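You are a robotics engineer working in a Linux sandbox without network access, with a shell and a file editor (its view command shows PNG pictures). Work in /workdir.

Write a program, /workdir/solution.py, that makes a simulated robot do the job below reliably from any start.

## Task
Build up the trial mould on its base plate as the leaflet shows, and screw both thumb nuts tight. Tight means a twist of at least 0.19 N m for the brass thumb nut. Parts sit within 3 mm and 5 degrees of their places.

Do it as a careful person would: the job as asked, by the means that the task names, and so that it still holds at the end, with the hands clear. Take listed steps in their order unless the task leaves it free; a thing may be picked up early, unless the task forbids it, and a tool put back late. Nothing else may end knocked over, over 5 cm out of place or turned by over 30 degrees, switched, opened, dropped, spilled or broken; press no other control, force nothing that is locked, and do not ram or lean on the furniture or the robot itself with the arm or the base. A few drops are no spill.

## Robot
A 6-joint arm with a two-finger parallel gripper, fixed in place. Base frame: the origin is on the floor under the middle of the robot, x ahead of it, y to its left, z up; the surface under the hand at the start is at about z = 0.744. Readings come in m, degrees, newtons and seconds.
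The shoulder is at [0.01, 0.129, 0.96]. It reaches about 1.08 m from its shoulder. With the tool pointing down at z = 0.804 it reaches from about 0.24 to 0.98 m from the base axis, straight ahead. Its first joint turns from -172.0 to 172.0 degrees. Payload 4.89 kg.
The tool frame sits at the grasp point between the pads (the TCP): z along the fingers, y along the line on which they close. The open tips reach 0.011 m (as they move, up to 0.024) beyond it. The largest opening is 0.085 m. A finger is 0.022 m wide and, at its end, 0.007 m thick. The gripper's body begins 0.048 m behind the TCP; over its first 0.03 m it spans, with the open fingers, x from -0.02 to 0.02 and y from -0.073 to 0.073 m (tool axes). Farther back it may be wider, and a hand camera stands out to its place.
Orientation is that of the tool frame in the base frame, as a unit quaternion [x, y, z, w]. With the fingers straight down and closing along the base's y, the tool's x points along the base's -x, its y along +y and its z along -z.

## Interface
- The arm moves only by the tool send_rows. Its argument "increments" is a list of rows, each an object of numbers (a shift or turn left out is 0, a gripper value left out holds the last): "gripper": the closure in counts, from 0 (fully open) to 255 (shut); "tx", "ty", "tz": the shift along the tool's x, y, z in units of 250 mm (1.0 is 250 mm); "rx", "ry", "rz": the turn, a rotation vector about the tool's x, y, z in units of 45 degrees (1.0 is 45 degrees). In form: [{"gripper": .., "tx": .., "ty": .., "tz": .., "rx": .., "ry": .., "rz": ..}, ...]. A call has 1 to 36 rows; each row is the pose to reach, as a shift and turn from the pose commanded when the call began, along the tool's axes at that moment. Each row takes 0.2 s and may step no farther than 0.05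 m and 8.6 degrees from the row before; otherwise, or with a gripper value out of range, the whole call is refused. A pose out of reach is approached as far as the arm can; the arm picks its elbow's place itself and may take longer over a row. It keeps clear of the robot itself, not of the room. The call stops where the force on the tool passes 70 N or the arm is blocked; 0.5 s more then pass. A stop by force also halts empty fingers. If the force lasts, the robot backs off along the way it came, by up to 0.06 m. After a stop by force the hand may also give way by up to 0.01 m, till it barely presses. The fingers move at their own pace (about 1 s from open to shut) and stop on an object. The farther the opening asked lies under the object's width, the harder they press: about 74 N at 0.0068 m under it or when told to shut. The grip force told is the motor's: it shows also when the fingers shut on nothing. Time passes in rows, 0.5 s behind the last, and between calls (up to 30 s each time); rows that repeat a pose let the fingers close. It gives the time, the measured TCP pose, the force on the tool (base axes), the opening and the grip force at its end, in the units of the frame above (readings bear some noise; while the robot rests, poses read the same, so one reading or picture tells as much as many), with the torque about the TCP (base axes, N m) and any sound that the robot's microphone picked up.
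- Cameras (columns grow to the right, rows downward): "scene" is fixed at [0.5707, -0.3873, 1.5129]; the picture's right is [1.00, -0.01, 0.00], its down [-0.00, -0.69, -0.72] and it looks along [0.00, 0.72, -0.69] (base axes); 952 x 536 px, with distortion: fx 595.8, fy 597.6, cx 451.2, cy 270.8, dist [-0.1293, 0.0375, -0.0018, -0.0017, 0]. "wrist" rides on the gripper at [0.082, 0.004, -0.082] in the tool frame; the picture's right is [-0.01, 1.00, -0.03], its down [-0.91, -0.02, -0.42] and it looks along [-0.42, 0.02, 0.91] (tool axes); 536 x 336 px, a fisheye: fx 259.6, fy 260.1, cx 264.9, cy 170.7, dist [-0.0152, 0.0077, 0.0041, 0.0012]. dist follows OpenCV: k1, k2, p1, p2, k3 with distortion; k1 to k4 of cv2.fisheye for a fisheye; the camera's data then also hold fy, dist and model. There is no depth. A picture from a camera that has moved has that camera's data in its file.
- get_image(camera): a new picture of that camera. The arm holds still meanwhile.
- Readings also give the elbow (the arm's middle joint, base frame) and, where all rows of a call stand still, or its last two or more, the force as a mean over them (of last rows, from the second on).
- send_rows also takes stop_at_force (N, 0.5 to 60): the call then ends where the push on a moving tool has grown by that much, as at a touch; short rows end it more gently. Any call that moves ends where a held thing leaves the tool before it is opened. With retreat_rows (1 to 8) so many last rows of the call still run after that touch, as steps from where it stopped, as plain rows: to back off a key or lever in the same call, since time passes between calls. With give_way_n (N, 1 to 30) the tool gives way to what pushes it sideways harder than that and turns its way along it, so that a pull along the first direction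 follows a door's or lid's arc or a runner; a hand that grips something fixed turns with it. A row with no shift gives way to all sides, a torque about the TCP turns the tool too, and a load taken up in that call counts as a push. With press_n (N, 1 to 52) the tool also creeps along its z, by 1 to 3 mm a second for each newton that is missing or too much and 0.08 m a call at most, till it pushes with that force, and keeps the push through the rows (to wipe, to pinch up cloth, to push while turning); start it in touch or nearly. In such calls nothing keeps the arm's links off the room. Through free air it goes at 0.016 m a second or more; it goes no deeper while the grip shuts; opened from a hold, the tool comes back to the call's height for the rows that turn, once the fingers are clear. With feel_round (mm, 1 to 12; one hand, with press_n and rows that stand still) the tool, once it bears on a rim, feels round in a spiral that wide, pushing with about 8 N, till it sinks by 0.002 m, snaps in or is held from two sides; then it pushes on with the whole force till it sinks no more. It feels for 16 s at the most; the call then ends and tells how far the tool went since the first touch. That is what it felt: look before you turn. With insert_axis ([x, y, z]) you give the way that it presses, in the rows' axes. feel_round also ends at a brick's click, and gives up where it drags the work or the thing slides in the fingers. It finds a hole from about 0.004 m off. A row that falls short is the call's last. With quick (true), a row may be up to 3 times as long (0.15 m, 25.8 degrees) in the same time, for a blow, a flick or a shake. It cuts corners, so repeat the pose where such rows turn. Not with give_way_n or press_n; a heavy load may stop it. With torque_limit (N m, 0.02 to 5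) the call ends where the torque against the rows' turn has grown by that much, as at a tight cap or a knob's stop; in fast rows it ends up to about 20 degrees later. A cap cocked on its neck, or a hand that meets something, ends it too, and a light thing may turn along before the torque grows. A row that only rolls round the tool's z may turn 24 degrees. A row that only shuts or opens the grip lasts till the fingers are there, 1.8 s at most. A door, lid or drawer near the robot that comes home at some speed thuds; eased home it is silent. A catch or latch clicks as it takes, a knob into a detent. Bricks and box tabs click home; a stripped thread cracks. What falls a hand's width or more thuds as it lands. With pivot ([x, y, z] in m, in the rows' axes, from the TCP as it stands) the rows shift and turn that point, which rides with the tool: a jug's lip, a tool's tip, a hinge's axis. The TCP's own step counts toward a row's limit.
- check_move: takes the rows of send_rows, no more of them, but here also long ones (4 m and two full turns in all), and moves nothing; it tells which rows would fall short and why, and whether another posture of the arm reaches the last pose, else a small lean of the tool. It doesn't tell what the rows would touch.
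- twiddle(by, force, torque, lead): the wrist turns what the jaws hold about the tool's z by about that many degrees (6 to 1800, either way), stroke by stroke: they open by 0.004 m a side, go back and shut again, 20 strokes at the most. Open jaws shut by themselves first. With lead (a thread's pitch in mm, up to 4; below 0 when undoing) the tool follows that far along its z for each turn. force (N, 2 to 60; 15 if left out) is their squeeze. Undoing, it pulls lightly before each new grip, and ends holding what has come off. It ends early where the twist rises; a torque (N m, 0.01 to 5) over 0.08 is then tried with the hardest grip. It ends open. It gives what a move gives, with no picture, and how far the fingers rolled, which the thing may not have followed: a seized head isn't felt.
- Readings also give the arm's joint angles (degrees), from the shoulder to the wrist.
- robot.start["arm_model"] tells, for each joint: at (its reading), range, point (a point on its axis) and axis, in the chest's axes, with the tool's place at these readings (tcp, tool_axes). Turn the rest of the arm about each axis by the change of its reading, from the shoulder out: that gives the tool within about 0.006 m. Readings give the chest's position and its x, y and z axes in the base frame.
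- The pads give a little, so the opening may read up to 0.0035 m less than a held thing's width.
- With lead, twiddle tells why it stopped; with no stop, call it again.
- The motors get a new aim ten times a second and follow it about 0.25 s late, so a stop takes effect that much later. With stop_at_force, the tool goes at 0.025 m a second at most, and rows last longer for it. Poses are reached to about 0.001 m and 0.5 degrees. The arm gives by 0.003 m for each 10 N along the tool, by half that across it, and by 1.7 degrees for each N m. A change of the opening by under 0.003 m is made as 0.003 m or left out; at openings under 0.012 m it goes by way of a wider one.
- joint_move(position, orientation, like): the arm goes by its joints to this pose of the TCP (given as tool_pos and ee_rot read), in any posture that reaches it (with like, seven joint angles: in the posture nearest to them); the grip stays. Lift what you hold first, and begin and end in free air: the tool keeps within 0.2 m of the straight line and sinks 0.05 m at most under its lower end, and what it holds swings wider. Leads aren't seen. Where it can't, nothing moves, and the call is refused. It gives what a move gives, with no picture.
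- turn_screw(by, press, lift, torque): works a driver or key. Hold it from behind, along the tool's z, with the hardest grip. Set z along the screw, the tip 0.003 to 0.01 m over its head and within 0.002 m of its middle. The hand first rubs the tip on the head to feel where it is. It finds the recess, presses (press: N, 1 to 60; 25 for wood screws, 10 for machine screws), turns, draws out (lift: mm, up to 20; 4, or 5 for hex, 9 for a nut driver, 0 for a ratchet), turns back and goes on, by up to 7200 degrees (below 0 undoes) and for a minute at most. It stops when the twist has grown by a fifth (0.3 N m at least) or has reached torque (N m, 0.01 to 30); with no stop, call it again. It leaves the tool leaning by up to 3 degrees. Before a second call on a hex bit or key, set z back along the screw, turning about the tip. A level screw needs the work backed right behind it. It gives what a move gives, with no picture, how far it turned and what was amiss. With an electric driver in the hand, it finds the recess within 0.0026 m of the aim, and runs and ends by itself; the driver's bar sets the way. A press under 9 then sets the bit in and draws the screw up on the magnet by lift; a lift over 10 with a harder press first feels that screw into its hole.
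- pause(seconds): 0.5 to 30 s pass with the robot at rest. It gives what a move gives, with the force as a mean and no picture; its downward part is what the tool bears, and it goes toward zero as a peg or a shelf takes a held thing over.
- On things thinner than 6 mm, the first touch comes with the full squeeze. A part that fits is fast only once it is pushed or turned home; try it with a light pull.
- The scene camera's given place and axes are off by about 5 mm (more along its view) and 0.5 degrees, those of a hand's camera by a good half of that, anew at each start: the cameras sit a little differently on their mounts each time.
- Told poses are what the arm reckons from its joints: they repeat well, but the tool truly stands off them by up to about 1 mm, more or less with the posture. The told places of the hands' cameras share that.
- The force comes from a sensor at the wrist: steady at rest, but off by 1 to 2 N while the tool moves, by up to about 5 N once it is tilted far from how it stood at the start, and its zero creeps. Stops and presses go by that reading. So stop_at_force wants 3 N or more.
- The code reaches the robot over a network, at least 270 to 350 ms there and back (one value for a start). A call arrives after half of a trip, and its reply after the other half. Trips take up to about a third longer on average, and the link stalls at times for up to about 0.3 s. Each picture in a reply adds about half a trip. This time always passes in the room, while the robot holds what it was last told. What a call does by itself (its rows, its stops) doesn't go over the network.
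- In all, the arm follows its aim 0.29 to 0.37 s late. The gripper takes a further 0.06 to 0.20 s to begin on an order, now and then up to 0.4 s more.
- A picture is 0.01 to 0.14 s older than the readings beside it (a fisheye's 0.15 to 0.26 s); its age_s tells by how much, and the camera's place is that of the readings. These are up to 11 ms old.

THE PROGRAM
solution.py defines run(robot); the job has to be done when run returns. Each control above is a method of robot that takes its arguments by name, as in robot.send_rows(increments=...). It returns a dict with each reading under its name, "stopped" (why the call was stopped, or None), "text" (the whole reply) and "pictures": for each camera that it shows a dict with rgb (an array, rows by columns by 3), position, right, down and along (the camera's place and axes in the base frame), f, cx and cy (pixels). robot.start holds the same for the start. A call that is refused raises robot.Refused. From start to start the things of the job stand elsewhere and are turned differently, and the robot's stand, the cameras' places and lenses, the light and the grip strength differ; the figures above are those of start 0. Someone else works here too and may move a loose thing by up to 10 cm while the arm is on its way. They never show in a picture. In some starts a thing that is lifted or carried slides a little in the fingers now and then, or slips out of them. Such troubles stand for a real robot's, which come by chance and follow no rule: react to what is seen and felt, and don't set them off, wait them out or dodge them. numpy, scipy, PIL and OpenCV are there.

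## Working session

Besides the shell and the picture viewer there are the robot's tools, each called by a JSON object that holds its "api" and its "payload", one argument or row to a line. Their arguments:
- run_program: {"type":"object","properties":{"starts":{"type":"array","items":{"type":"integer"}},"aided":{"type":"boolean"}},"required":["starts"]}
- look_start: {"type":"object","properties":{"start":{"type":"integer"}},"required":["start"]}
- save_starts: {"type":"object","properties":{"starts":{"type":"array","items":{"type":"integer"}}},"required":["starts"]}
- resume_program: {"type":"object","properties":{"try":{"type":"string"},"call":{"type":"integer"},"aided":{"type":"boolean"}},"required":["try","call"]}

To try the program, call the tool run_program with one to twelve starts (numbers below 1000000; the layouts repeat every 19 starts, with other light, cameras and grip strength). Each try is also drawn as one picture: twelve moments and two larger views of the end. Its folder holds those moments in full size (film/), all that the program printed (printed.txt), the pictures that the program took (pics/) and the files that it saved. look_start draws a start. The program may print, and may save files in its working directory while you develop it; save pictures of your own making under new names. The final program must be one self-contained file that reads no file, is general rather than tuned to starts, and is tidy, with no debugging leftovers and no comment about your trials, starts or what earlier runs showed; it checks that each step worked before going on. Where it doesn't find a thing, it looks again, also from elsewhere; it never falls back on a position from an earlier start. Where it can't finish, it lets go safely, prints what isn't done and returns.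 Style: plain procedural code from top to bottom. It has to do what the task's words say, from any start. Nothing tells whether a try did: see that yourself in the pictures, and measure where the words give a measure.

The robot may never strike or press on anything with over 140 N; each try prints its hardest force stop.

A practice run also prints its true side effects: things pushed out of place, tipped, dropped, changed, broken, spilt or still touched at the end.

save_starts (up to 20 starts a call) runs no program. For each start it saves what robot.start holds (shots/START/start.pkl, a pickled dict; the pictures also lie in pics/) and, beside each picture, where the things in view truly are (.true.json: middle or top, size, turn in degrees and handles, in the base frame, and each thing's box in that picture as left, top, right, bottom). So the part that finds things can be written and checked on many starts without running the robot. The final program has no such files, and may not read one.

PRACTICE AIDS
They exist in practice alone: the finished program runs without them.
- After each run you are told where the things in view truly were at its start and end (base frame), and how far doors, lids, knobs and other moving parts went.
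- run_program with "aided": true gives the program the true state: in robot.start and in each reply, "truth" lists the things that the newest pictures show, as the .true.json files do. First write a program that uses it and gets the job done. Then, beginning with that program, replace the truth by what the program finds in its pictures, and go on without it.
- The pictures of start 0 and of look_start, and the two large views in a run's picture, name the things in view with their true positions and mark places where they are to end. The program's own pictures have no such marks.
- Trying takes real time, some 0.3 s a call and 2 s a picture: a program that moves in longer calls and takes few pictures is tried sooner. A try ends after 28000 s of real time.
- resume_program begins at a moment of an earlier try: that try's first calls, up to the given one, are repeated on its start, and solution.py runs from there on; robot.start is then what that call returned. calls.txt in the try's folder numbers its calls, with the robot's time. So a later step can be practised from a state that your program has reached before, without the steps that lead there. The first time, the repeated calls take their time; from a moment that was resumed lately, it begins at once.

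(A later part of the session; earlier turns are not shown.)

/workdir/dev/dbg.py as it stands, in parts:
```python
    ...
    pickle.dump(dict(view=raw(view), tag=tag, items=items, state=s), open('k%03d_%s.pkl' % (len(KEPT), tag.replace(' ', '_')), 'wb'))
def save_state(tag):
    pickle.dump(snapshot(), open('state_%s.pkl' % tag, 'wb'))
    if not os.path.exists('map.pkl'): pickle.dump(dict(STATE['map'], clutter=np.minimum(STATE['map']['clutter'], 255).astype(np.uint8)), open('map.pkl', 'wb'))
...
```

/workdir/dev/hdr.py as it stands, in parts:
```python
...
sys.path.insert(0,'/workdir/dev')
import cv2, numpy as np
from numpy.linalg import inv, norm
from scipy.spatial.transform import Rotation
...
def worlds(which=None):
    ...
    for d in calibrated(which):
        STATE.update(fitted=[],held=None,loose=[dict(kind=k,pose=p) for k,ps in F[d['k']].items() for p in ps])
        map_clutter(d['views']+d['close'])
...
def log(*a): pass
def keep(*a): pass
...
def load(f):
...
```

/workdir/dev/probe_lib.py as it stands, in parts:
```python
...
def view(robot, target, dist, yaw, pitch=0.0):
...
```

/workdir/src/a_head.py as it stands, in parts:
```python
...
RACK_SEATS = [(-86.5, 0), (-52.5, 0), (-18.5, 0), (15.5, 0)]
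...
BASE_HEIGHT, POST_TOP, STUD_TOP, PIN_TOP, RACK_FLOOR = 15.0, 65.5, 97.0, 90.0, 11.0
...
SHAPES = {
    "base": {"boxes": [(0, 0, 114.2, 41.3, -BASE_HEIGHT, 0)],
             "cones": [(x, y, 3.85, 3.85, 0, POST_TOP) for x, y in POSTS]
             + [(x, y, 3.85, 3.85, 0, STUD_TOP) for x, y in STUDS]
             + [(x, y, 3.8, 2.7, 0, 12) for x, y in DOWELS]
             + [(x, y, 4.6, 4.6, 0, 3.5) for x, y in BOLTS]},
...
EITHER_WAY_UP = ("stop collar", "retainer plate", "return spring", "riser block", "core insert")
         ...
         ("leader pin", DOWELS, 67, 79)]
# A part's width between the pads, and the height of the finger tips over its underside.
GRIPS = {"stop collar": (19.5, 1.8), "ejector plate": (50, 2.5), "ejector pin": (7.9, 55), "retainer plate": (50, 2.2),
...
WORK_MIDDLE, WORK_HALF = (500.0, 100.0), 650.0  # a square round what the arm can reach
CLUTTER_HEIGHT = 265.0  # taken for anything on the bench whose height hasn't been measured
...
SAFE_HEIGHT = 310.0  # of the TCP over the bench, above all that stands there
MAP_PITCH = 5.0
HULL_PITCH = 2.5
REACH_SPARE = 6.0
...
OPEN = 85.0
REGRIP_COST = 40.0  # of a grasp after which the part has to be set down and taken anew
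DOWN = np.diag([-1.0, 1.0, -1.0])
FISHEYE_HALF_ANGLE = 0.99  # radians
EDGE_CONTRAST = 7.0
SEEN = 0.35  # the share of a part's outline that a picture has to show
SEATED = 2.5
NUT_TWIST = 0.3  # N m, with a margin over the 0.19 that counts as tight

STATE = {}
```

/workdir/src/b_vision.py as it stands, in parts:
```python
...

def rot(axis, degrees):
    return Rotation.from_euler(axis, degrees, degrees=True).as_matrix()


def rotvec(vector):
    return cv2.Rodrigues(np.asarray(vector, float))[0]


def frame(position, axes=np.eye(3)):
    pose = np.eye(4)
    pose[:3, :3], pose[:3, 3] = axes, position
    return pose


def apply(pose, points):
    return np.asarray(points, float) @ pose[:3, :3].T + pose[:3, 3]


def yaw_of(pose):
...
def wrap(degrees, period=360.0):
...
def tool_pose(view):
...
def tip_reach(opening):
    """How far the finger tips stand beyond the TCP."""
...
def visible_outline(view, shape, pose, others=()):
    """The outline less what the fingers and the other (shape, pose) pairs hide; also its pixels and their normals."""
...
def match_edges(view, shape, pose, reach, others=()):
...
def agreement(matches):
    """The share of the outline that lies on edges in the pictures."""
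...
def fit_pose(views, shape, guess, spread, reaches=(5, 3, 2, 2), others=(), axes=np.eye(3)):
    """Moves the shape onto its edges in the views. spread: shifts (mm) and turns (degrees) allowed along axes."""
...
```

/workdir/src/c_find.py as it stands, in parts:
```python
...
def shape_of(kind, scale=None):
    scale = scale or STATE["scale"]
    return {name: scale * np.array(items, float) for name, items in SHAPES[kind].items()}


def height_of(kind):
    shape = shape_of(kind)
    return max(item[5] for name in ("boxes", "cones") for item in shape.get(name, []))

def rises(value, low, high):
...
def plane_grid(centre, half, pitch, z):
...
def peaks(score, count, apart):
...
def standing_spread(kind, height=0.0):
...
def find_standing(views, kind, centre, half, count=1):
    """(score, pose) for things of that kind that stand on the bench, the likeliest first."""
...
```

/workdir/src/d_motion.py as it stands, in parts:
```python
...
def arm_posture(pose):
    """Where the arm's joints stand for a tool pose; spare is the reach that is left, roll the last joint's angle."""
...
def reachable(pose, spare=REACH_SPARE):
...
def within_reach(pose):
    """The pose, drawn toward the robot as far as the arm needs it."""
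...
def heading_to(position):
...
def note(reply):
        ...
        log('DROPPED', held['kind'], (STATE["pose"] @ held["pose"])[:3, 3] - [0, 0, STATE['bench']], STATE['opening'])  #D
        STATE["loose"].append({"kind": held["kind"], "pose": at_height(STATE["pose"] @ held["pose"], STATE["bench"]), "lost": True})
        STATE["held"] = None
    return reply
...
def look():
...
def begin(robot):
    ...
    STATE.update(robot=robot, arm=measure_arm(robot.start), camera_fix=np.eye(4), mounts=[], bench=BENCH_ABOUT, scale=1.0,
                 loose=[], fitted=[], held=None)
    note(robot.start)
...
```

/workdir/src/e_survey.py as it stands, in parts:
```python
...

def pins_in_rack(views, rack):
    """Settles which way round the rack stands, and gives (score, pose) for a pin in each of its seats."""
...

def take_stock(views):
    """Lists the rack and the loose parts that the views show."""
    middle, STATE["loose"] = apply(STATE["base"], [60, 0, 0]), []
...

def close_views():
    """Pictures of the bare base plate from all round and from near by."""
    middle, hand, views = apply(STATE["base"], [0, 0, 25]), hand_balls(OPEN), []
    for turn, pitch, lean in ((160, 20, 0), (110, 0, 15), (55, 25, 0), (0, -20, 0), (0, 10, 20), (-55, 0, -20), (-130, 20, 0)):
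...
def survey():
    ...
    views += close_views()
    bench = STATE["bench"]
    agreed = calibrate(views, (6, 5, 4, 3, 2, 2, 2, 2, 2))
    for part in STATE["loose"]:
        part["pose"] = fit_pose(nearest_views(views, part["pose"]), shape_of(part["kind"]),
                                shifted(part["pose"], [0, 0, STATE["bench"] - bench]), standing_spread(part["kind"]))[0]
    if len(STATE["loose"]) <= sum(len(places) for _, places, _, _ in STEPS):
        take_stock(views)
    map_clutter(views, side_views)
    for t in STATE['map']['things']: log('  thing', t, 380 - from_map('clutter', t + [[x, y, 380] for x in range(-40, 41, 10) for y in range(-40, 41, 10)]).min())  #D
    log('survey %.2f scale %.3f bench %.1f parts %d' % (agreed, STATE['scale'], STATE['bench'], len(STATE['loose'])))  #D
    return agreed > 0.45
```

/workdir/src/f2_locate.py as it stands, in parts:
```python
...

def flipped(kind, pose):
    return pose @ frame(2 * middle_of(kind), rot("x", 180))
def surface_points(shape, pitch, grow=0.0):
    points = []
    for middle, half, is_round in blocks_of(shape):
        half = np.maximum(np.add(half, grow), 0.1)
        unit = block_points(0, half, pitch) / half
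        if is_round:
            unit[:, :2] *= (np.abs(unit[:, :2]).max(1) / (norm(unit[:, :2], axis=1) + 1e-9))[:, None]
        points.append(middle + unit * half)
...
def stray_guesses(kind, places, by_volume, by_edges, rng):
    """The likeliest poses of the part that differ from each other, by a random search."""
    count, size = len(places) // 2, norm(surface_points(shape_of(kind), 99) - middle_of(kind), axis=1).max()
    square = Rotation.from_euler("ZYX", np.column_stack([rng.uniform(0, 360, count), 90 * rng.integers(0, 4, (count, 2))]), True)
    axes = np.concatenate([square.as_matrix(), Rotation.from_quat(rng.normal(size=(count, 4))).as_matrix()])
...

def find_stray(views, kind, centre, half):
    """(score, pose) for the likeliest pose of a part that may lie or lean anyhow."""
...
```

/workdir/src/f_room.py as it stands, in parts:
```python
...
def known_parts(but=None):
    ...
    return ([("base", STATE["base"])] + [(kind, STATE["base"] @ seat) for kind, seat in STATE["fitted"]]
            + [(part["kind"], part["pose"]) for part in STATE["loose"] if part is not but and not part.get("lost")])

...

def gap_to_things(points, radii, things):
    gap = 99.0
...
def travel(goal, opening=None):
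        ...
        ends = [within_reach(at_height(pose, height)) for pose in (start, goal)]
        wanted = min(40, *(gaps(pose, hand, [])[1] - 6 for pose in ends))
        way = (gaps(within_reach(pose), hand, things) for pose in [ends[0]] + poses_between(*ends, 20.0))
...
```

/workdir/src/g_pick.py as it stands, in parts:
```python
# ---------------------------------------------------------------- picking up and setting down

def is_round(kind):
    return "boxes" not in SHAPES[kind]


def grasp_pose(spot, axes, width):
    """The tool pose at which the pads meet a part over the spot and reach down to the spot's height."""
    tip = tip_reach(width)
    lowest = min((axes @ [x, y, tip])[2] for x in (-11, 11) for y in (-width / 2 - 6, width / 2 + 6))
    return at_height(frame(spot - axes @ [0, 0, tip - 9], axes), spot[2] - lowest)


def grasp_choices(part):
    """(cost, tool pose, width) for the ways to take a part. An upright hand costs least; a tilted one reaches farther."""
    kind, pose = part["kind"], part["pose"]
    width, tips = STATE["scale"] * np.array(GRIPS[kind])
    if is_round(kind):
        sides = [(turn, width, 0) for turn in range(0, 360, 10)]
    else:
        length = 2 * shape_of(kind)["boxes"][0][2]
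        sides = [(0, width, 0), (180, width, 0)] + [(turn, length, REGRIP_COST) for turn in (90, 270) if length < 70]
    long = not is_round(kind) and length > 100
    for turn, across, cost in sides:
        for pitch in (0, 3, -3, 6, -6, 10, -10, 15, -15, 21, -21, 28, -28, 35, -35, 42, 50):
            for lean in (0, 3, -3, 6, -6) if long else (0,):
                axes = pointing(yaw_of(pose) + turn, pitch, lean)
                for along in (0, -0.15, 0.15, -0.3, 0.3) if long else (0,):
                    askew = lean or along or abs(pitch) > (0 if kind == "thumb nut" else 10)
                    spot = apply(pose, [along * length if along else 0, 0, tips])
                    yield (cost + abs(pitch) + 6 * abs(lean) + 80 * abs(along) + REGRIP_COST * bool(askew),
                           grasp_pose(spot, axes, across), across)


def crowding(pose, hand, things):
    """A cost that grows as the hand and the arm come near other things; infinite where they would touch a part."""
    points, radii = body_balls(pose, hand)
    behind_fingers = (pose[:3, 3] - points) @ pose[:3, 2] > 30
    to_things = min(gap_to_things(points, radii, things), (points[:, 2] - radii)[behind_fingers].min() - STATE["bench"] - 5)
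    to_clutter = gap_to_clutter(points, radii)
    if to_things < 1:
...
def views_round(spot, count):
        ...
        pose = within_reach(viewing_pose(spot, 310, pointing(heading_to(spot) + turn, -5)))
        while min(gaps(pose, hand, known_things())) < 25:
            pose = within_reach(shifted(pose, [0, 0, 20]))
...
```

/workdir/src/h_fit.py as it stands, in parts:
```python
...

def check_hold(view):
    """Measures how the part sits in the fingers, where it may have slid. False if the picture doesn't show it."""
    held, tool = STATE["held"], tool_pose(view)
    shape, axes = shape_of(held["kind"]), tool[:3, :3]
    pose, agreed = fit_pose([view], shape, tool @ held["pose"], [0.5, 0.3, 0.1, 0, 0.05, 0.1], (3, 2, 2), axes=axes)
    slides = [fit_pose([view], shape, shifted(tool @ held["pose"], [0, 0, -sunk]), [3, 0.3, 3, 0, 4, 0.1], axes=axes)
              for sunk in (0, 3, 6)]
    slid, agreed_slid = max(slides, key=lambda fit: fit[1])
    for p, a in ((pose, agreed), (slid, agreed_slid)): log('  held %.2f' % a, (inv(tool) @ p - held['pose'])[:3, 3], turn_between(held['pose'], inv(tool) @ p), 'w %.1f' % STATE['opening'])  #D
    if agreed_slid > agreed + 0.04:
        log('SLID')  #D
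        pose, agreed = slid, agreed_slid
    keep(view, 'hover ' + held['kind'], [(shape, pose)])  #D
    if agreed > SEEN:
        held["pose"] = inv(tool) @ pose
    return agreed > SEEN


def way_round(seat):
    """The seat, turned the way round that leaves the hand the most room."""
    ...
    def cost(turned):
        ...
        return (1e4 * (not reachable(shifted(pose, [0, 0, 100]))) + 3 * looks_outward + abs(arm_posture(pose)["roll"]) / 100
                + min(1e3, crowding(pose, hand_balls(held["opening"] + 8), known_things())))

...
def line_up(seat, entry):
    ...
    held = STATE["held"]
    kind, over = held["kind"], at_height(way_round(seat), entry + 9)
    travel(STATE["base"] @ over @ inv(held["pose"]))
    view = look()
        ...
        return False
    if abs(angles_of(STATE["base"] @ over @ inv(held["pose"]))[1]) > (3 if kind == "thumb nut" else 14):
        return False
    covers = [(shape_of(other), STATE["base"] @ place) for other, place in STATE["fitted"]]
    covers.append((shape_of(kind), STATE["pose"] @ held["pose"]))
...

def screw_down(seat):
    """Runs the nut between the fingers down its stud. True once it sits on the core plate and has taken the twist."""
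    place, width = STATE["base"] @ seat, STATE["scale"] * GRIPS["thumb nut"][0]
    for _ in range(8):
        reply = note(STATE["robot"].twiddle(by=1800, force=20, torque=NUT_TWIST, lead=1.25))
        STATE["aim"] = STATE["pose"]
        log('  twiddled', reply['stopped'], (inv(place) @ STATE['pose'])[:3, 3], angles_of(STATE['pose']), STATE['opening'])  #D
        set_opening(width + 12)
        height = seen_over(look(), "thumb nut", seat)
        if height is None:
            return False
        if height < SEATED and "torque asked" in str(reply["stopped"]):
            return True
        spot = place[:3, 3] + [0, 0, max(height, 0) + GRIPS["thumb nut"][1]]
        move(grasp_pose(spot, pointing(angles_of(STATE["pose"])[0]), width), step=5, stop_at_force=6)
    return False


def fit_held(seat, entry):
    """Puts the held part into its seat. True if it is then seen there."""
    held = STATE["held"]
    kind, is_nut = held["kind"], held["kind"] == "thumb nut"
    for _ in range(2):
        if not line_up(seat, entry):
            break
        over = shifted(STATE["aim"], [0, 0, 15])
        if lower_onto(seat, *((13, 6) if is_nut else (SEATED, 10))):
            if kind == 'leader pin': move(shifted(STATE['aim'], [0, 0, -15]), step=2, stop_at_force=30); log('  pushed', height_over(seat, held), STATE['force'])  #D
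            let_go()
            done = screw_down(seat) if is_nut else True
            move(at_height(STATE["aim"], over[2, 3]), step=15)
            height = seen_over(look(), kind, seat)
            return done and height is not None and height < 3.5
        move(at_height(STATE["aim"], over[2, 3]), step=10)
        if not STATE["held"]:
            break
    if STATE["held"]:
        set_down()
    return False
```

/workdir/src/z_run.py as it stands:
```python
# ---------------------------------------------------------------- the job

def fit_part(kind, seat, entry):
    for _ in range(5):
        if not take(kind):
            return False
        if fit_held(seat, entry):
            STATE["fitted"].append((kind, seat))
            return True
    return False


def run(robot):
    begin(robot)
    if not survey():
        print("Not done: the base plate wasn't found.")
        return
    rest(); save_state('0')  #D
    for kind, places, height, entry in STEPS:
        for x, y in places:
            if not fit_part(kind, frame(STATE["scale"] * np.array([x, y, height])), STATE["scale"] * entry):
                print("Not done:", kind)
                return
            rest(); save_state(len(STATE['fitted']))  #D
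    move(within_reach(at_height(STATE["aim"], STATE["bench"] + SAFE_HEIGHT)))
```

View /workdir/v/a.png

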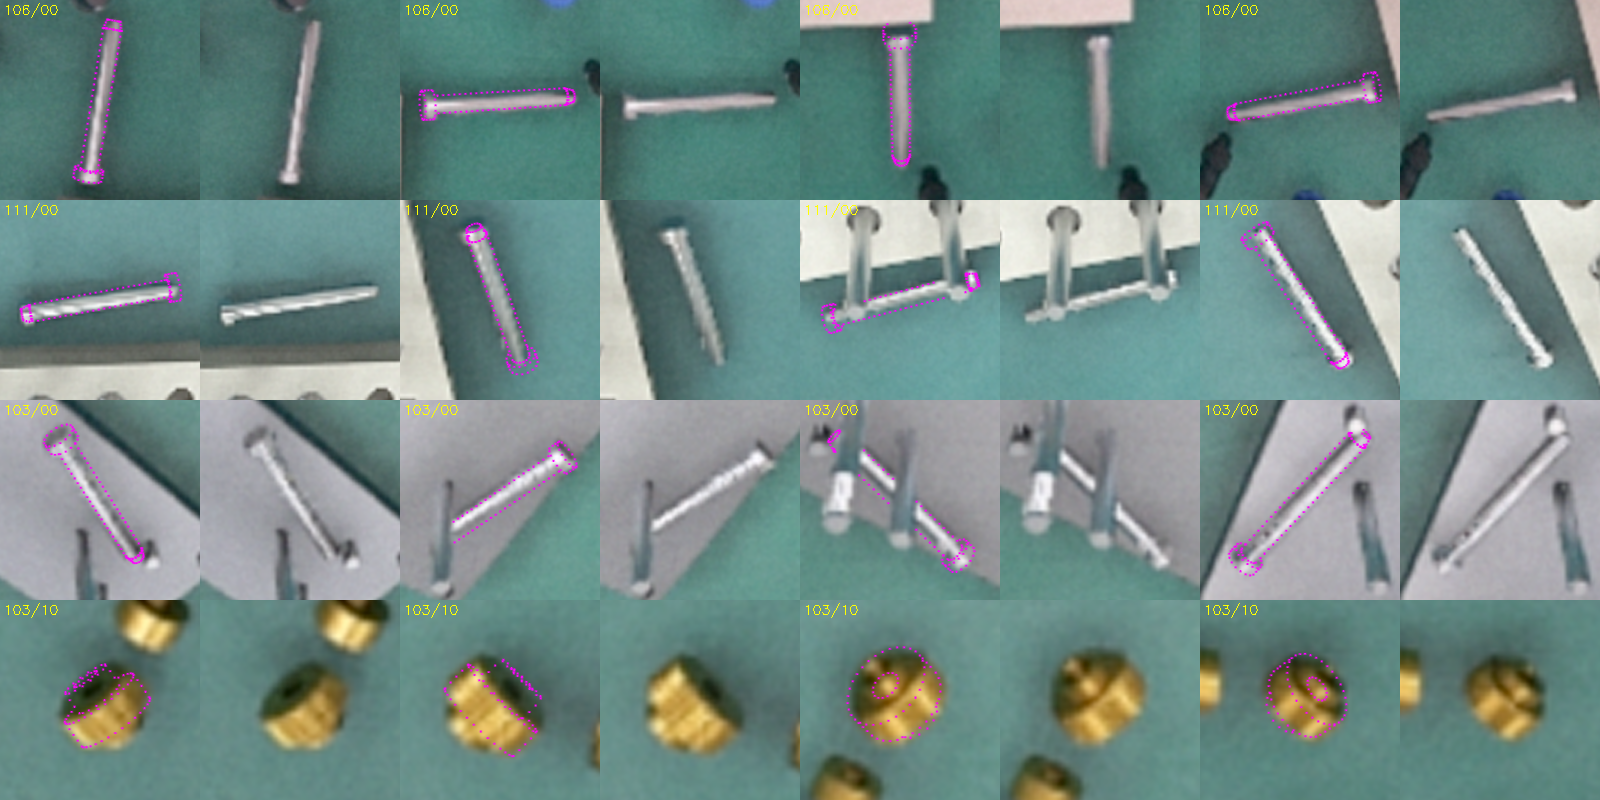

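```bash
cd /workdir; python3 -c "
import pickle,numpy as np
s=pickle.load(open('shots/0/start.pkl','rb')); m=s['arm_model']
for k in ('at','range','point','axis'): print(k,np.round(m[k],3).tolist())
"; cat dev/t6.py dev/t11.py; ls runs/020_start97/*.pkl | tail -32 | xargs -n1 basename | tr '\n' ' '; cp -r src /tmp/src_before_recovery
```

```text
at [21.17, 7.37, 0.0, 84.18, 91.58, 90.02, 21.22]
range [[-170.0, 170.0], [-95.0, 112.0], [0.0, 0.0], [2.0, 164.0], [-66.0, 273.0], [-170.0, 170.0], [-175.0, 175.0]]
point [[0.06, 0.0, 0.0], [0.01, 0.129, 0.0], [0.01, 0.129, 0.0], [0.108, 0.026, 0.422], [0.474, 0.168, 0.411], [0.428, 0.286, 0.411], [0.521, 0.322, 0.311]]
axis [[0.0, 0.0, 1.0], [-0.361, 0.932, 0.0], [0.0, 0.0, 0.0], [-0.361, 0.932, 0.0], [0.361, -0.932, 0.0], [-0.932, -0.361, -0.0], [0.0, -0.0, -1.0]]
from hdr import *
for d in worlds([int(a) for a in sys.argv[1:]] or None):
    STATE['loose']+=[dict(kind='ejector pin',pose=p) for s,p in pins_in_rack(d['views'],STATE['loose'][0])]
    t=time.time()
    for part in STATE['loose'][1:]:
        g=plan_grasp(part); r=norm(part['pose'][:2,3]-STATE['arm']['shoulder'][:2])
        if g is None: print(d['k'],part['kind'],'%.0f'%r,'NONE')
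        elif g['cost']>12: print(d['k'],part['kind'],'r %.0f cost %.0f roll %.0f'%(r,g['cost'],arm_posture(g['pose'])['roll']),angles_of(g['pose'])[1:].round(),'play %.0f'%(g['opening']-g['width']),'gaps %.0f %.0f'%gaps(g['pose'],hand_balls(g['opening']),known_things(part)),'R'*g['regrip'])
    if time.time()-t>6: print('   t',time.time()-t)
import glob,re,sys
for d in sorted(glob.glob('/workdir/runs/%s*'%sys.argv[1])):
    L=open(d+'/log.txt').read().splitlines(); out=[]
    for i,l in enumerate(L):
        t=l[7:].strip()
        if t.startswith('pick'): kind=t.split('[')[0][5:].strip()
        if t.startswith('in tool'): t0=float(l[:6])
        if t.startswith('DROPPED'): out.append('\n  %s DROP after %.1f'%(kind,float(l[:6])-t0))
        if t.startswith('held') and L[i-1][7:].strip().startswith('held'):
            n=[float(x) for x in re.findall(r'-?\d+\.?\d*',t)]; a0=float(L[i-1][7:].split()[1])
            low=[x for x in L[i:] if 'lowered' in x][:1]
            if 'SLID' in L[i+1]: out.append('\n  %s %.2f->%.2f x %.1f z %.1f ry %.1f | %s'%(kind,a0,n[0],n[1],n[3],n[5],low[0][17:].split(']')[0] if low else ''))
            else: out.append(' .')
    print(d[-8:],''.join(out))
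k012_check_ejector_plate.pkl k013_sight_ejector_pin.pkl k014_sight_ejector_pin.pkl k015_hover_ejector_pin.pkl k016_check_ejector_pin.pkl k017_sight_ejector_pin.pkl k018_sight_ejector_pin.pkl k019_hover_ejector_pin.pkl k020_check_ejector_pin.pkl k021_sight_ejector_pin.pkl k022_sight_ejector_pin.pkl k023_hover_ejector_pin.pkl k024_check_ejector_pin.pkl k025_sight_ejector_pin.pkl k026_sight_ejector_pin.pkl k027_hover_ejector_pin.pkl k028_check_ejector_pin.pkl k029_sight_retainer_plate.pkl k030_sight_retainer_plate.pkl k031_round.pkl k032_round.pkl k033_round.pkl k034_round.pkl map.pkl state_0.pkl state_1.pkl state_2.pkl state_3.pkl state_4.pkl state_5.pkl state_6.pkl state_7.pkl 
```

```bash
cd /workdir && mv src/f2_locate.py src/g_locate.py && mv src/h_fit.py src/k_fit.py && rm src/g_pick.py && python3 - <<'E'
def sub(p,*pairs):
    s=open(p).read()
    for a,b in pairs:
        assert a in s,(p,a)
        s=s.replace(a,b)
    open(p,'w').write(s)
def cut(p,a,b,new):
    s=open(p).read(); i=s.index(a); j=s.index(b,i) if b else len(s); open(p,'w').write(s[:i]+new+s[j:])
open('dev/ed.py','w').write('''def sub(p,*pairs):
    s=open(p).read()
    for a,b in pairs:
        assert a in s,(p,a)
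        s=s.replace(a,b)
    open(p,'w').write(s)
def cut(p,a,b,new):
    s=open(p).read(); i=s.index(a); j=s.index(b,i) if b else len(s); open(p,'w').write(s[:i]+new+s[j:])
''')
cut('src/a_head.py',"# A part's width between","HAND =",'''# The height of the finger tips over the underside of a part that is held to be fitted.
GRIP_HEIGHTS = {"stop collar": 1.8, "ejector plate": 2.5, "ejector pin": 55, "retainer plate": 2.2, "return spring": 10,
                "riser block": 37, "core plate": 4, "core insert": 12, "thumb nut": 5, "leader pin": 24}
''')
sub('src/a_head.py',('import cv2\n','from itertools import product\n\nimport cv2\n'),
 ('''DOWN = np.diag''','''TURN_OVER_COST = 400.0  # of each quarter turn that then still parts it from standing upright
DOWN = np.diag'''))
sub('src/b_vision.py',('''def rot(axis, degrees):
    return Rotation.from_euler(axis, degrees, degrees=True).as_matrix()


def rotvec(vector):
    return cv2.Rodrigues(np.asarray(vector, float))[0]
''','''def rotvec(vector):
    return cv2.Rodrigues(np.asarray(vector, float))[0]


def rot(axis, degrees):
    return rotvec(np.eye(3)["xyz".index(axis)] * np.radians(degrees))


def turning(start, end):
    """The least rotation that takes one unit vector to another."""
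    axis = np.cross(start, end)
    return rotvec(axis * np.arctan2(norm(axis), np.dot(start, end)) / (norm(axis) + 1e-12))
'''))
sub('src/c_find.py',('''    return {name: scale * np.array(items, float) for name, items in SHAPES[kind].items()}
''','''    return {name: scale * np.array(items, float) for name, items in SHAPES[kind].items()}


def is_round(kind):
    return "boxes" not in SHAPES[kind]
'''))
cut('src/f_room.py','def gap_to_things',None,'''def solids_of(things):
    """The middles, axes, half sizes and roundness of the things' bodies."""
    bodies = [(apply(pose, middle), pose[:3, :3], half, rounded) for shape, pose in things for middle, half, rounded in blocks_of(shape)]
    return [np.array(column) for column in zip(*bodies)]


def gaps_to(solids, points):
    """How far each point lies from the nearest solid, up to 100."""
    outside = np.maximum(points.min(0) - solids[0], solids[0] - points.max(0)).max(1) - norm(solids[2], axis=1)
    middles, axes, halves, rounded = (column[outside < 100] for column in solids)
    off = np.abs((points - middles[:, None]) @ axes)
    off[rounded, :, 0], off[rounded, :, 1] = np.hypot(off[rounded, :, 0], off[rounded, :, 1]), 0
    return np.sqrt((np.maximum(off - halves[:, None], 0) ** 2 @ np.ones(3)).min(0, initial=100 ** 2))


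def gaps(pose, hand, solids):
    """How far the hand and the arm keep from the solids and from the clutter."""
    points, radii = body_balls(pose, hand)
    return (gaps_to(solids, points) - radii).min(), (from_map("clutter", points) - radii).min()


def travel(goal, opening=None, via=()):
    """Goes to the goal, as low as the things on the way allow. True if nothing stopped it."""
    solids, hand = solids_of(known_things()), hand_balls(max(STATE["opening"], opening or 0), STATE["held"])
    stations = [STATE["aim"], *via, goal]
    way = stations[:1] + [pose for a, b in zip(stations, stations[1:]) for pose in poses_between(a, b, 20.0)]

    def climb(poses):
        height, wanted = poses[0][2, 3], gaps(poses[0], hand, solids)[1] - 4
        for pose in poses:
            lowest = apply(at_height(pose, 0), hand[:, :3])[:, 2].min()
            height = max(height, STATE["bench"] + TRAVEL_HEIGHT - lowest)
            while height + lowest < STATE["bench"] + CLUTTER_HEIGHT + 25:
                to_things, to_clutter = gaps(within_reach(at_height(pose, height)), hand, solids)
                if to_things > 18 and to_clutter > min(wanted, 40):
                    break
                height += 12
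            wanted += 3
            yield height

    heights = np.minimum(list(climb(way)), list(climb(way[::-1]))[::-1])
    rows = [way[0]]
    for here, there, height in zip(way, way[1:], np.maximum(heights[:-1], heights[1:])):
        if abs(height - rows[-1][2, 3]) > 5:
            rows += poses_between(rows[-1], at_height(here, height), 30.0)
        rows.append(at_height(there, height))
    rows = [within_reach(pose) for pose in rows + rows[-1:] + poses_between(rows[-1], goal, 30.0) + [goal]]
    risen = next((i for i, pose in enumerate(rows) if pose[2, 3] > heights[0] - 6), 0)
    return send(rows[1:risen + 1]) and send(rows[risen + 1:], opening) if opening else send(rows[1:])


def carry(goal):
    """Takes the held part to the goal by a way that passes over few other things."""
    held, start = STATE["held"], STATE["aim"]
    first, last = (np.append((pose @ held["pose"])[:2, 3], STATE["bench"] + 10) for pose in (start, goal))
    spots = plane_grid((first + last) / 2, norm(last - first) / 2 + 90, 30, first[2]).reshape(-1, 3)
    solids, size, costs = solids_of(known_things()), min(reach_of(held["kind"]), 45), 0.0
    for end in (first, last):
        points = np.linspace(end, spots, 24).reshape(-1, 3)
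        room = np.min([gaps_to(solids, points), from_map("clutter", points) - 90, from_map("edge", points) - 90], axis=0)
        costs = costs + norm(spots - end, axis=1) * (0.3 + rises(room - size, 30, 0).reshape(24, -1).mean(0))
    for spot in spots[np.argsort(costs)[:10]]:
        share = norm(spot - first) / (norm(spot - first) + norm(spot - last) + 1e-6)
        axes = pointing(*((1 - share) * angles_of(start) + share * angles_of(goal)))
        via = at_height(frame(spot - axes @ held["pose"][:3, 3], axes), start[2, 3])
        if reachable(via):
            return travel(goal, via=[via])
    return travel(goal)


''')
sub('src/a_head.py',('MAP_PITCH = 5.0','TRAVEL_HEIGHT = 66.0  # of the fingers and what they hold, above the loose parts\nMAP_PITCH = 5.0'))
sub('src/e_survey.py',('''    middle, hand, views = apply(STATE["base"], [0, 0, 25]), hand_balls(OPEN), []''','''    middle, hand, solids, views = apply(STATE["base"], [0, 0, 25]), hand_balls(OPEN), solids_of(known_things()), []'''),
 ('min(gaps(pose, hand, known_things()))','min(gaps(pose, hand, solids))'),('gaps(pose, hand, [])[1]','gaps(pose, hand, solids)[1]'))
cut('src/e_survey.py','def pins_in_rack','def close_views','''def rack_seats(rack):
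    return [rack @ frame(STATE["scale"] * np.array([x, y, RACK_FLOOR])) for x, y in RACK_SEATS]


def find_rack(views, centre, half):
    """The pose of the rack of ejector pins, or None."""
    for score, guess in find_standing(views, "rack", centre, half)[:1]:
        ways = [fit_pose(nearest_views(views, guess), shape_of("rack"), guess @ frame([0, 0, 0], rot("z", turn)),
                         standing_spread("rack"), (3, 2, 2)) for turn in (0, 180)]
        return max(ways, key=lambda way: way[1])[0] if score > FOUND else None
    return None


def take_stock(views):
    """Lists the rack and the loose parts; those that the views don't show count as lost."""
    middle = apply(STATE["base"], [60, 0, 0])
    rack = find_rack(views, middle, 480)
    STATE["loose"] = [] if rack is None else [{"kind": "rack", "pose": rack, "lost": False}]
    for kind, places, _, _ in STEPS:
        if kind == "ejector pin":
            poses = [] if rack is None else rack_seats(rack)
        else:
            poses = [pose for score, pose in find_standing(views, kind, middle, 480, len(places))[:len(places)] if score > FOUND]
        STATE["loose"] += [{"kind": kind, "pose": pose, "lost": False} for pose in poses]
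        STATE["loose"] += [{"kind": kind, "pose": frame(middle), "lost": True} for _ in places[len(poses):]]


''')
sub('src/e_survey.py',('''    for part in STATE["loose"]:
        part["pose"] = fit_pose(nearest_views(views, part["pose"]), shape_of(part["kind"]),
                                shifted(part["pose"], [0, 0, STATE["bench"] - bench]), standing_spread(part["kind"]))[0]
    if len(STATE["loose"]) <= sum(len(places) for _, places, _, _ in STEPS):
        take_stock(views)
''','''    take_stock(views)
'''),('''    bench = STATE["bench"]
    agreed''','''    agreed'''),("len(STATE['loose'])))  #D","sum(not p['lost'] for p in STATE['loose'])))  #D"))
sub('src/a_head.py',('SEEN = 0.35','FOUND = 0.42  # the least score of a find\nSEEN = 0.35'))
sub('src/f_room.py',('not part.get("lost")','not part["lost"]'))
sub('src/d_motion.py',('''        STATE["loose"].append({"kind": held["kind"], "pose": at_height(STATE["pose"] @ held["pose"], STATE["bench"]), "lost": True})
''','''        lose(add_part(held["kind"], at_height(STATE["pose"] @ held["pose"], STATE["bench"])))
'''),('loose=[], fitted=[], held=None','loose=[], fitted=[], unsure=[], held=None'))
sub('src/g_locate.py',('''def flipped''','''def reach_of(kind):
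    """How far the part extends from its middle."""
    return norm(surface_points(shape_of(kind), 99) - middle_of(kind), axis=1).max()


def flipped'''),('norm(surface_points(shape_of(kind), 99) - middle_of(kind), axis=1).max()\n    square','reach_of(kind)\n    square'),
('''    for middle, half, is_round in blocks_of(shape):''','''    for middle, half, rounded in blocks_of(shape):'''),('''        if is_round:
''','''        if rounded:
'''))
cut('src/g_locate.py','def find_stray',None,'''def rested(kind, pose):
    """The pose, tipped onto the side that it very nearly lies on, and set on the bench if it very nearly touches that."""
    middle, limit = apply(pose, middle_of(kind)), min(3.5 / reach_of(kind), 0.15)
    points = (surface_points(shape_of(kind), 2 if is_round(kind) else 99) - middle_of(kind)) @ pose[:3, :3].T
    tips = plane_grid((0, 0), limit, limit / 12, 0).reshape(-1, 3)
    tip = min(tips, key=lambda tip: 0.03 * reach_of(kind) * norm(tip) - (points @ rotvec(tip)[2]).min())
    axes = rotvec(tip * (norm(tip) < 0.95 * limit)) @ pose[:3, :3]
    if abs(axes[2, 2]) > np.cos(limit / 2):
        axes = turning(axes[:, 2], [0, 0, np.sign(axes[2, 2])]) @ axes
    over = middle[2] + (points @ pose[:3, :3] @ axes[2]).min() - STATE["bench"]
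    pose = frame(middle - [0, 0, over * (over < 2.5)], axes) @ frame(-middle_of(kind))
    return flipped(kind, pose) if kind in EITHER_WAY_UP and axes[2, 2] < 0 else pose


def find_stray(views, kind, centre, half, guesses):
    """(score, pose) for the likeliest pose of a part that may lie or lean anyhow. The guesses are tried as well."""
    parts = [(other, pose) for other, pose in known_parts() if other == "base" or norm(pose[:2, 3] - centre[:2]) < half + 250]
    things, rng = [(shape_of(other), pose) for other, pose in parts], np.random.default_rng(0)
    (places, by_volume), by_edges = volume_merit(views, kind, centre, half, parts, rng), edge_merit(views, kind, things, rng)
    guesses = guesses + stray_guesses(kind, places, by_volume, by_edges, rng)
    if kind not in EITHER_WAY_UP:
        guesses += [flipped(kind, guess) for guess in guesses]
    found = []
    for guess in guesses:
        near = [thing for thing in things if norm(thing[1][:2, 3] - guess[:2, 3]) < 170]
        pose, agreed = fit_freely(views, kind, guess, near)
        shown = sum(visible_outline(view, shape_of(kind), pose, near)[1].sum() for view in views)
        merit = max(0, sum(by(apply(pose, middle_of(kind))[None], pose[None, :3, :3])[0] for by in (by_volume, by_edges)))
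        found.append(((agreed - 0.25) * shown ** 0.8 * merit, agreed * min(1, merit / 0.8), pose))
    weight, score, pose = max(found, key=lambda item: item[0])
    rival = max([f[0] for f in found if norm(apply(f[2], middle_of(kind)) - apply(pose, middle_of(kind))) > 4 or (abs if kind in EITHER_WAY_UP else float)(f[2][:3, 2] @ pose[:3, 2]) < .95] or [0])  #D
    log('  stray', kind, 'score %.2f weight %.0f rival %.0f tilt %.0f' % (score, weight, rival, np.degrees(np.arccos(np.clip(pose[2, 2], -1, 1)))), apply(inv(STATE['base']) @ pose, middle_of(kind)))  #D
    return score, rested(kind, pose)


''')
open('src/h_record.py','w').write('''# ---------------------------------------------------------------- keeping track of the parts

def add_part(kind, pose):
    STATE["loose"].append({"kind": kind, "pose": pose, "lost": False})
    return STATE["loose"][-1]


def forget(part):
    STATE["loose"] = [other for other in STATE["loose"] if other is not part]


def spot_of(part):
    return apply(part["pose"], middle_of(part["kind"]))


def lose(part):
    """Notes that the part has to be looked for round the place where it last was."""
    part["lost"] = True
    STATE["unsure"].append(spot_of(part))


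def empty_seats():
    """(kind, seat, height of its guides) of all that remains to be fitted, in the leaflet's order."""
    seats = [(kind, frame(STATE["scale"] * np.array([x, y, height])), STATE["scale"] * entry)
             for kind, places, height, entry in STEPS for x, y in places]
    return [item for item in seats if not any(np.allclose(item[1], seat) for _, seat in STATE["fitted"])]


def is_upright(pose):
    return pose[2, 2] > 0.9999


def rack_holding(part):
    """The rack, if the part stands in it."""
    for rack in STATE["loose"]:
        if rack["kind"] == "rack" and part["kind"] == "ejector pin" and is_upright(part["pose"]):
            if any(norm(seat[:3, 3] - part["pose"][:3, 3]) < 4 for seat in rack_seats(rack["pose"])):
                return rack
    return None


def stands(part):
    return is_upright(part["pose"]) and (abs(part["pose"][2, 3] - STATE["bench"]) < 3 or rack_holding(part) is not None)


def place_at(part, pose):
    """Records a part's new pose; the rack takes its pins along."""
    for pin in [pin for pin in STATE["loose"] if rack_holding(pin) is part]:
        pin["pose"] = pose @ inv(part["pose"]) @ pin["pose"]
    part.update(pose=pose, lost=False)


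def refit(part, views, height=0.0):
    """The part's pose, shifted and turned on the level to suit the views."""
    free = 0.5 if rack_holding(part) else 4
    turn = 0 if is_round(part["kind"]) and is_upright(part["pose"]) else 3
    return fit_pose(views, shape_of(part["kind"]), part["pose"], [free, free, height, 0, 0, turn],
                    (5, 3, 2, 2) if free > 1 else (2, 2), known_things(but=part))[0]


def shows(views, kind, pose, others):
    """How well the views show a part in that pose, from 0 to 1; None if too little of it would be in view."""
    matches = [m for m in (match_edges(view, shape_of(kind), pose, 2, others) for view in views) if m]
    return agreement(matches) if sum(m["weights"].sum() for m in matches) > 12 * len(views) else None


def sight(part, views, height=0.0):
    """Fits the part's pose to the views. False if the last of them doesn't show the part there."""
    rack = rack_holding(part)
    if rack and not sight(rack, views):
        return False
    pose = refit(part, views, height)
    agreed = shows(views[-1:], part["kind"], pose, known_things(but=part))
    log('  sight', part['kind'], pose[:3, 3], pose[:3, 3] - part['pose'][:3, 3], 'agree %.2f' % (-1 if agreed is None else agreed))  #D
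    if part['kind'] != 'rack': keep(views[-1], 'sight ' + part['kind'], [(shape_of(part['kind']), pose)])  #D
    if agreed is not None and agreed > SEEN:
        place_at(part, pose)
    return agreed is None or agreed > SEEN


def views_round(spot, distance):
    """Pictures of a spot from four sides."""
    views, hand, solids = [], hand_balls(OPEN), solids_of(known_things())
    turns = np.array([-125, -45, 45, 125]) + (len(STATE["mounts"]) * 11 % 41 - 20)
    for turn in turns if arm_posture(STATE["aim"])["roll"] > 0 else turns[::-1]:
        pose = within_reach(viewing_pose(spot, distance, pointing(heading_to(spot) + turn, -5)))
        while min(gaps(pose, hand, solids)) < 25:
            pose = within_reach(shifted(pose, 20 * (np.eye(3)[2] - pose[:3, :3] @ STATE["mount"][:3, 2]) / 2))
        travel(pose, OPEN)
        views.append(look())
        keep(views[-1], 'round%d' % distance)  #D
    return views


def find_lost(views, spot):
    """Records the lost parts that the views show round the spot, the plainest first, and gives a list of them."""
    found = []
    while True:
        lost = {part["kind"]: part for part in STATE["loose"] if part["lost"] and part["kind"] != "rack"}
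        finds = []
        for kind, part in lost.items():
            guesses = [part["pose"]] + [STATE["base"] @ seat for other, seat, _ in empty_seats() if other == kind]
            finds.append((*find_stray(views, kind, spot, 170, [pose for pose in guesses if norm(pose[:3, 3] - spot) < 170]), part))
        score, pose, part = max(finds, key=lambda find: find[0], default=(0, None, None))
        if score < FOUND:
            return found
        place_at(part, pose)
        found.append(part)


def check_record(views, spot, but):
    """Counts the parts round the spot as lost that the views don't show where they were."""
    for part in STATE["loose"]:
        if not part["lost"] and norm(spot_of(part) - spot) < 150 + reach_of(part["kind"]) and all(part is not other for other in but):
            pose = refit(part, views)
            agreed = shows(views, part["kind"], pose, known_things(but=part))
            log('  record', part['kind'], agreed and '%.2f' % agreed, (pose - part['pose'])[:3, 3])  #D
            if agreed is not None and agreed < STILL_THERE:
                pose = find_rack(views, spot_of(part), 160) if part["kind"] == "rack" else None
            if pose is not None:
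                place_at(part, pose)
            elif part["kind"] != "rack":
                part["lost"] = True
    if all(kind != "retainer plate" for kind, _ in STATE["fitted"]):
        for kind, seat in STATE["fitted"]:
            if kind == "ejector pin" and norm(apply(STATE["base"], seat[:3, 3]) - spot) < 200:
                agreed = shows(views, kind, STATE["base"] @ seat, known_things())
                log('  record fitted pin', agreed and '%.2f' % agreed)  #D
                if agreed is not None and agreed < SEEN:
                    unfit(kind, seat)["lost"] = True


def unfit(kind, seat):
    STATE["fitted"] = [item for item in STATE["fitted"] if item[1] is not seat]
    return add_part(kind, STATE["base"] @ seat)


def look_over(spot):
    """Brings the record of the parts round a spot up to date."""
    STATE["unsure"] = [other for other in STATE["unsure"] if norm(other - spot) > 70]
    log('look over', apply(inv(STATE['base']), spot))  #D
    views = views_round(spot, 310)
    found = find_lost(views, spot)
    missing = sum(part["lost"] for part in STATE["loose"])
    check_record(views, spot, found)
    if sum(part["lost"] for part in STATE["loose"]) > missing:
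        found += find_lost(views, spot)
    for part in found:
        if is_round(part["kind"]) and not stands(part) or norm(spot_of(part) - spot) > 120:
            close = views_round(spot_of(part), 170 + reach_of(part["kind"]))
            part["lost"] = True
            score, pose = find_stray(close, part["kind"], spot_of(part), 20 + reach_of(part["kind"]), [part["pose"]])
            if score > SEEN:
                place_at(part, pose)


def search_bench(kind):
    """Looks all over the bench for something that may be a lost part of that kind, and then at each such thing."""
    views = survey_views(STATE["base"], len(STATE["mounts"]) * 37 % 100 - 50)
    grid, looks = plane_grid(STATE["base"][:2, 3], WORK_HALF, HULL_PITCH, STATE["bench"]), [expected_look(view, known_parts()) for view in views]
    filled = np.max([stray_volume(views, looks, kind, grid + [0, 0, z]) for z in (4, 10, 22)], axis=0)
    for top in peaks(cv2.GaussianBlur(filled ** 3, (0, 0), 2), 4, 81):
        if all(part["lost"] for part in STATE["loose"] if part["kind"] == kind):
            look_over(grid[top])


''')
open('src/i_grasp.py','w').write('''# ---------------------------------------------------------------- planning how to take a part and where to put it

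def tip_corners(width):
    return np.array([[x, y, tip_reach(width)] for x in (-11, 11) for y in (-width / 2 - 6, width / 2 + 6)])


def grasp_pose(spot, axes, width, floor):
    """The tool pose at which the pads meet at the spot, or as far over it as keeps their tips above the floor."""
    pose = frame(spot - axes[:, 2] * (tip_reach(width) - 9), axes)
    return at_height(pose, max(pose[2, 3], floor - (tip_corners(width) @ axes[2]).min()))


def closing_lines(kind, pose):
    """(line in the part's frame, width, whether it can be fitted when held so) for the ways that the pads can hold it."""
    half = blocks_of(shape_of(kind))[0][1]
    if not is_round(kind):
        lines = [(np.eye(3)[i], 2 * half[i], i == 1) for i in (0, 1)]
    else:
        level = np.degrees(np.arctan2(-pose[2, 0], pose[2, 1]))
        turns = range(0, 180, 10) if abs(pose[2, 2]) > 0.85 else (0, 20, -20)
        lines = [(rot("z", level + turn)[:, 0], 2 * half[0], True) for turn in turns]
    lines.append((np.eye(3)[2], height_of(kind), False))
    return [(side * line, width, fits) for line, width, fits in lines for side in (1, -1)
            if width < OPEN - 4 and abs(pose[2, :3] @ line) < 0.72]


def squared_up(kind, held, line):
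    """A part's pose in the hand once the pads have centred it and turned it to lie flat against them."""
    pad, turn = np.array([0, 0, 13]), turning(held[:3, :3] @ line, [0, 1, 0])
    spin = np.degrees(np.arctan2(line[1], line[0])) - 90 if is_round(kind) else 0
    middle = (pad + turn @ (apply(held, middle_of(kind)) - pad)) * [1, 0, 1]
    return frame(middle, turn @ held[:3, :3] @ rot("z", spin)) @ frame(-middle_of(kind))


def way_down(kind, held, width, points):
    """How to set down a part that is held so, as upright as can be: a cost, and the tool's and the part's poses over the origin."""
    middle, best = middle_of(kind), (np.inf, None, None)
    half, tips = points.max(0) - middle, tip_corners(width) - apply(held, middle)
    for up in np.vstack([np.eye(3), -np.eye(3)]):
        x, y, z = held[:3, :3] @ up
        angles = np.degrees([np.arctan2(x, 1e-3 - z), np.arcsin(np.clip(y, -1, 1))])
        topples = np.degrees(np.arctan2(half[up == 0].min(), half @ np.abs(up)))
        for short in (0, 0.3, 0.6):  # the part may be let go by this share of the tilt at which it would topple
            pitch, lean = angles * max(0, 1 - short * topples / (norm(angles) + 1e-9))
            if -38 <= pitch <= 58 and abs(lean) <= 48:
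                axes = pointing(0, pitch, lean)
                turned = axes @ held[:3, :3]
                height = max(((middle - points) @ turned[2]).max(), 1 - (tips @ axes[2]).min())
                cost = (TURN_OVER_COST * (1 - (abs(up[2]) if kind in EITHER_WAY_UP else up[2])) + 0.3 * np.hypot(pitch, lean)
                        + 60 * short + (2 + 100 / topples) * (height - half @ np.abs(up)))
                if cost < best[0]:
                    best = (cost, frame([0, 0, height] - axes @ apply(held, middle), axes),
                            frame([0, 0, half @ np.abs(up)], turning(turned @ up, [0, 0, 1]) @ turned) @ frame(-middle))
    return best


def grasp_choices(part, plain):
    """The ways to take a part, or only the plain ones. An upright hand costs least; a tilted one reaches farther."""
    kind, pose = part["kind"], part["pose"]
    (middle, half, _), points = blocks_of(shape_of(kind))[0], surface_points(shape_of(kind), 5 if is_round(kind) else 99)
    centre, floor, standing = apply(pose, middle), apply(pose, points)[:, 2].min() + 1.3, stands(part)
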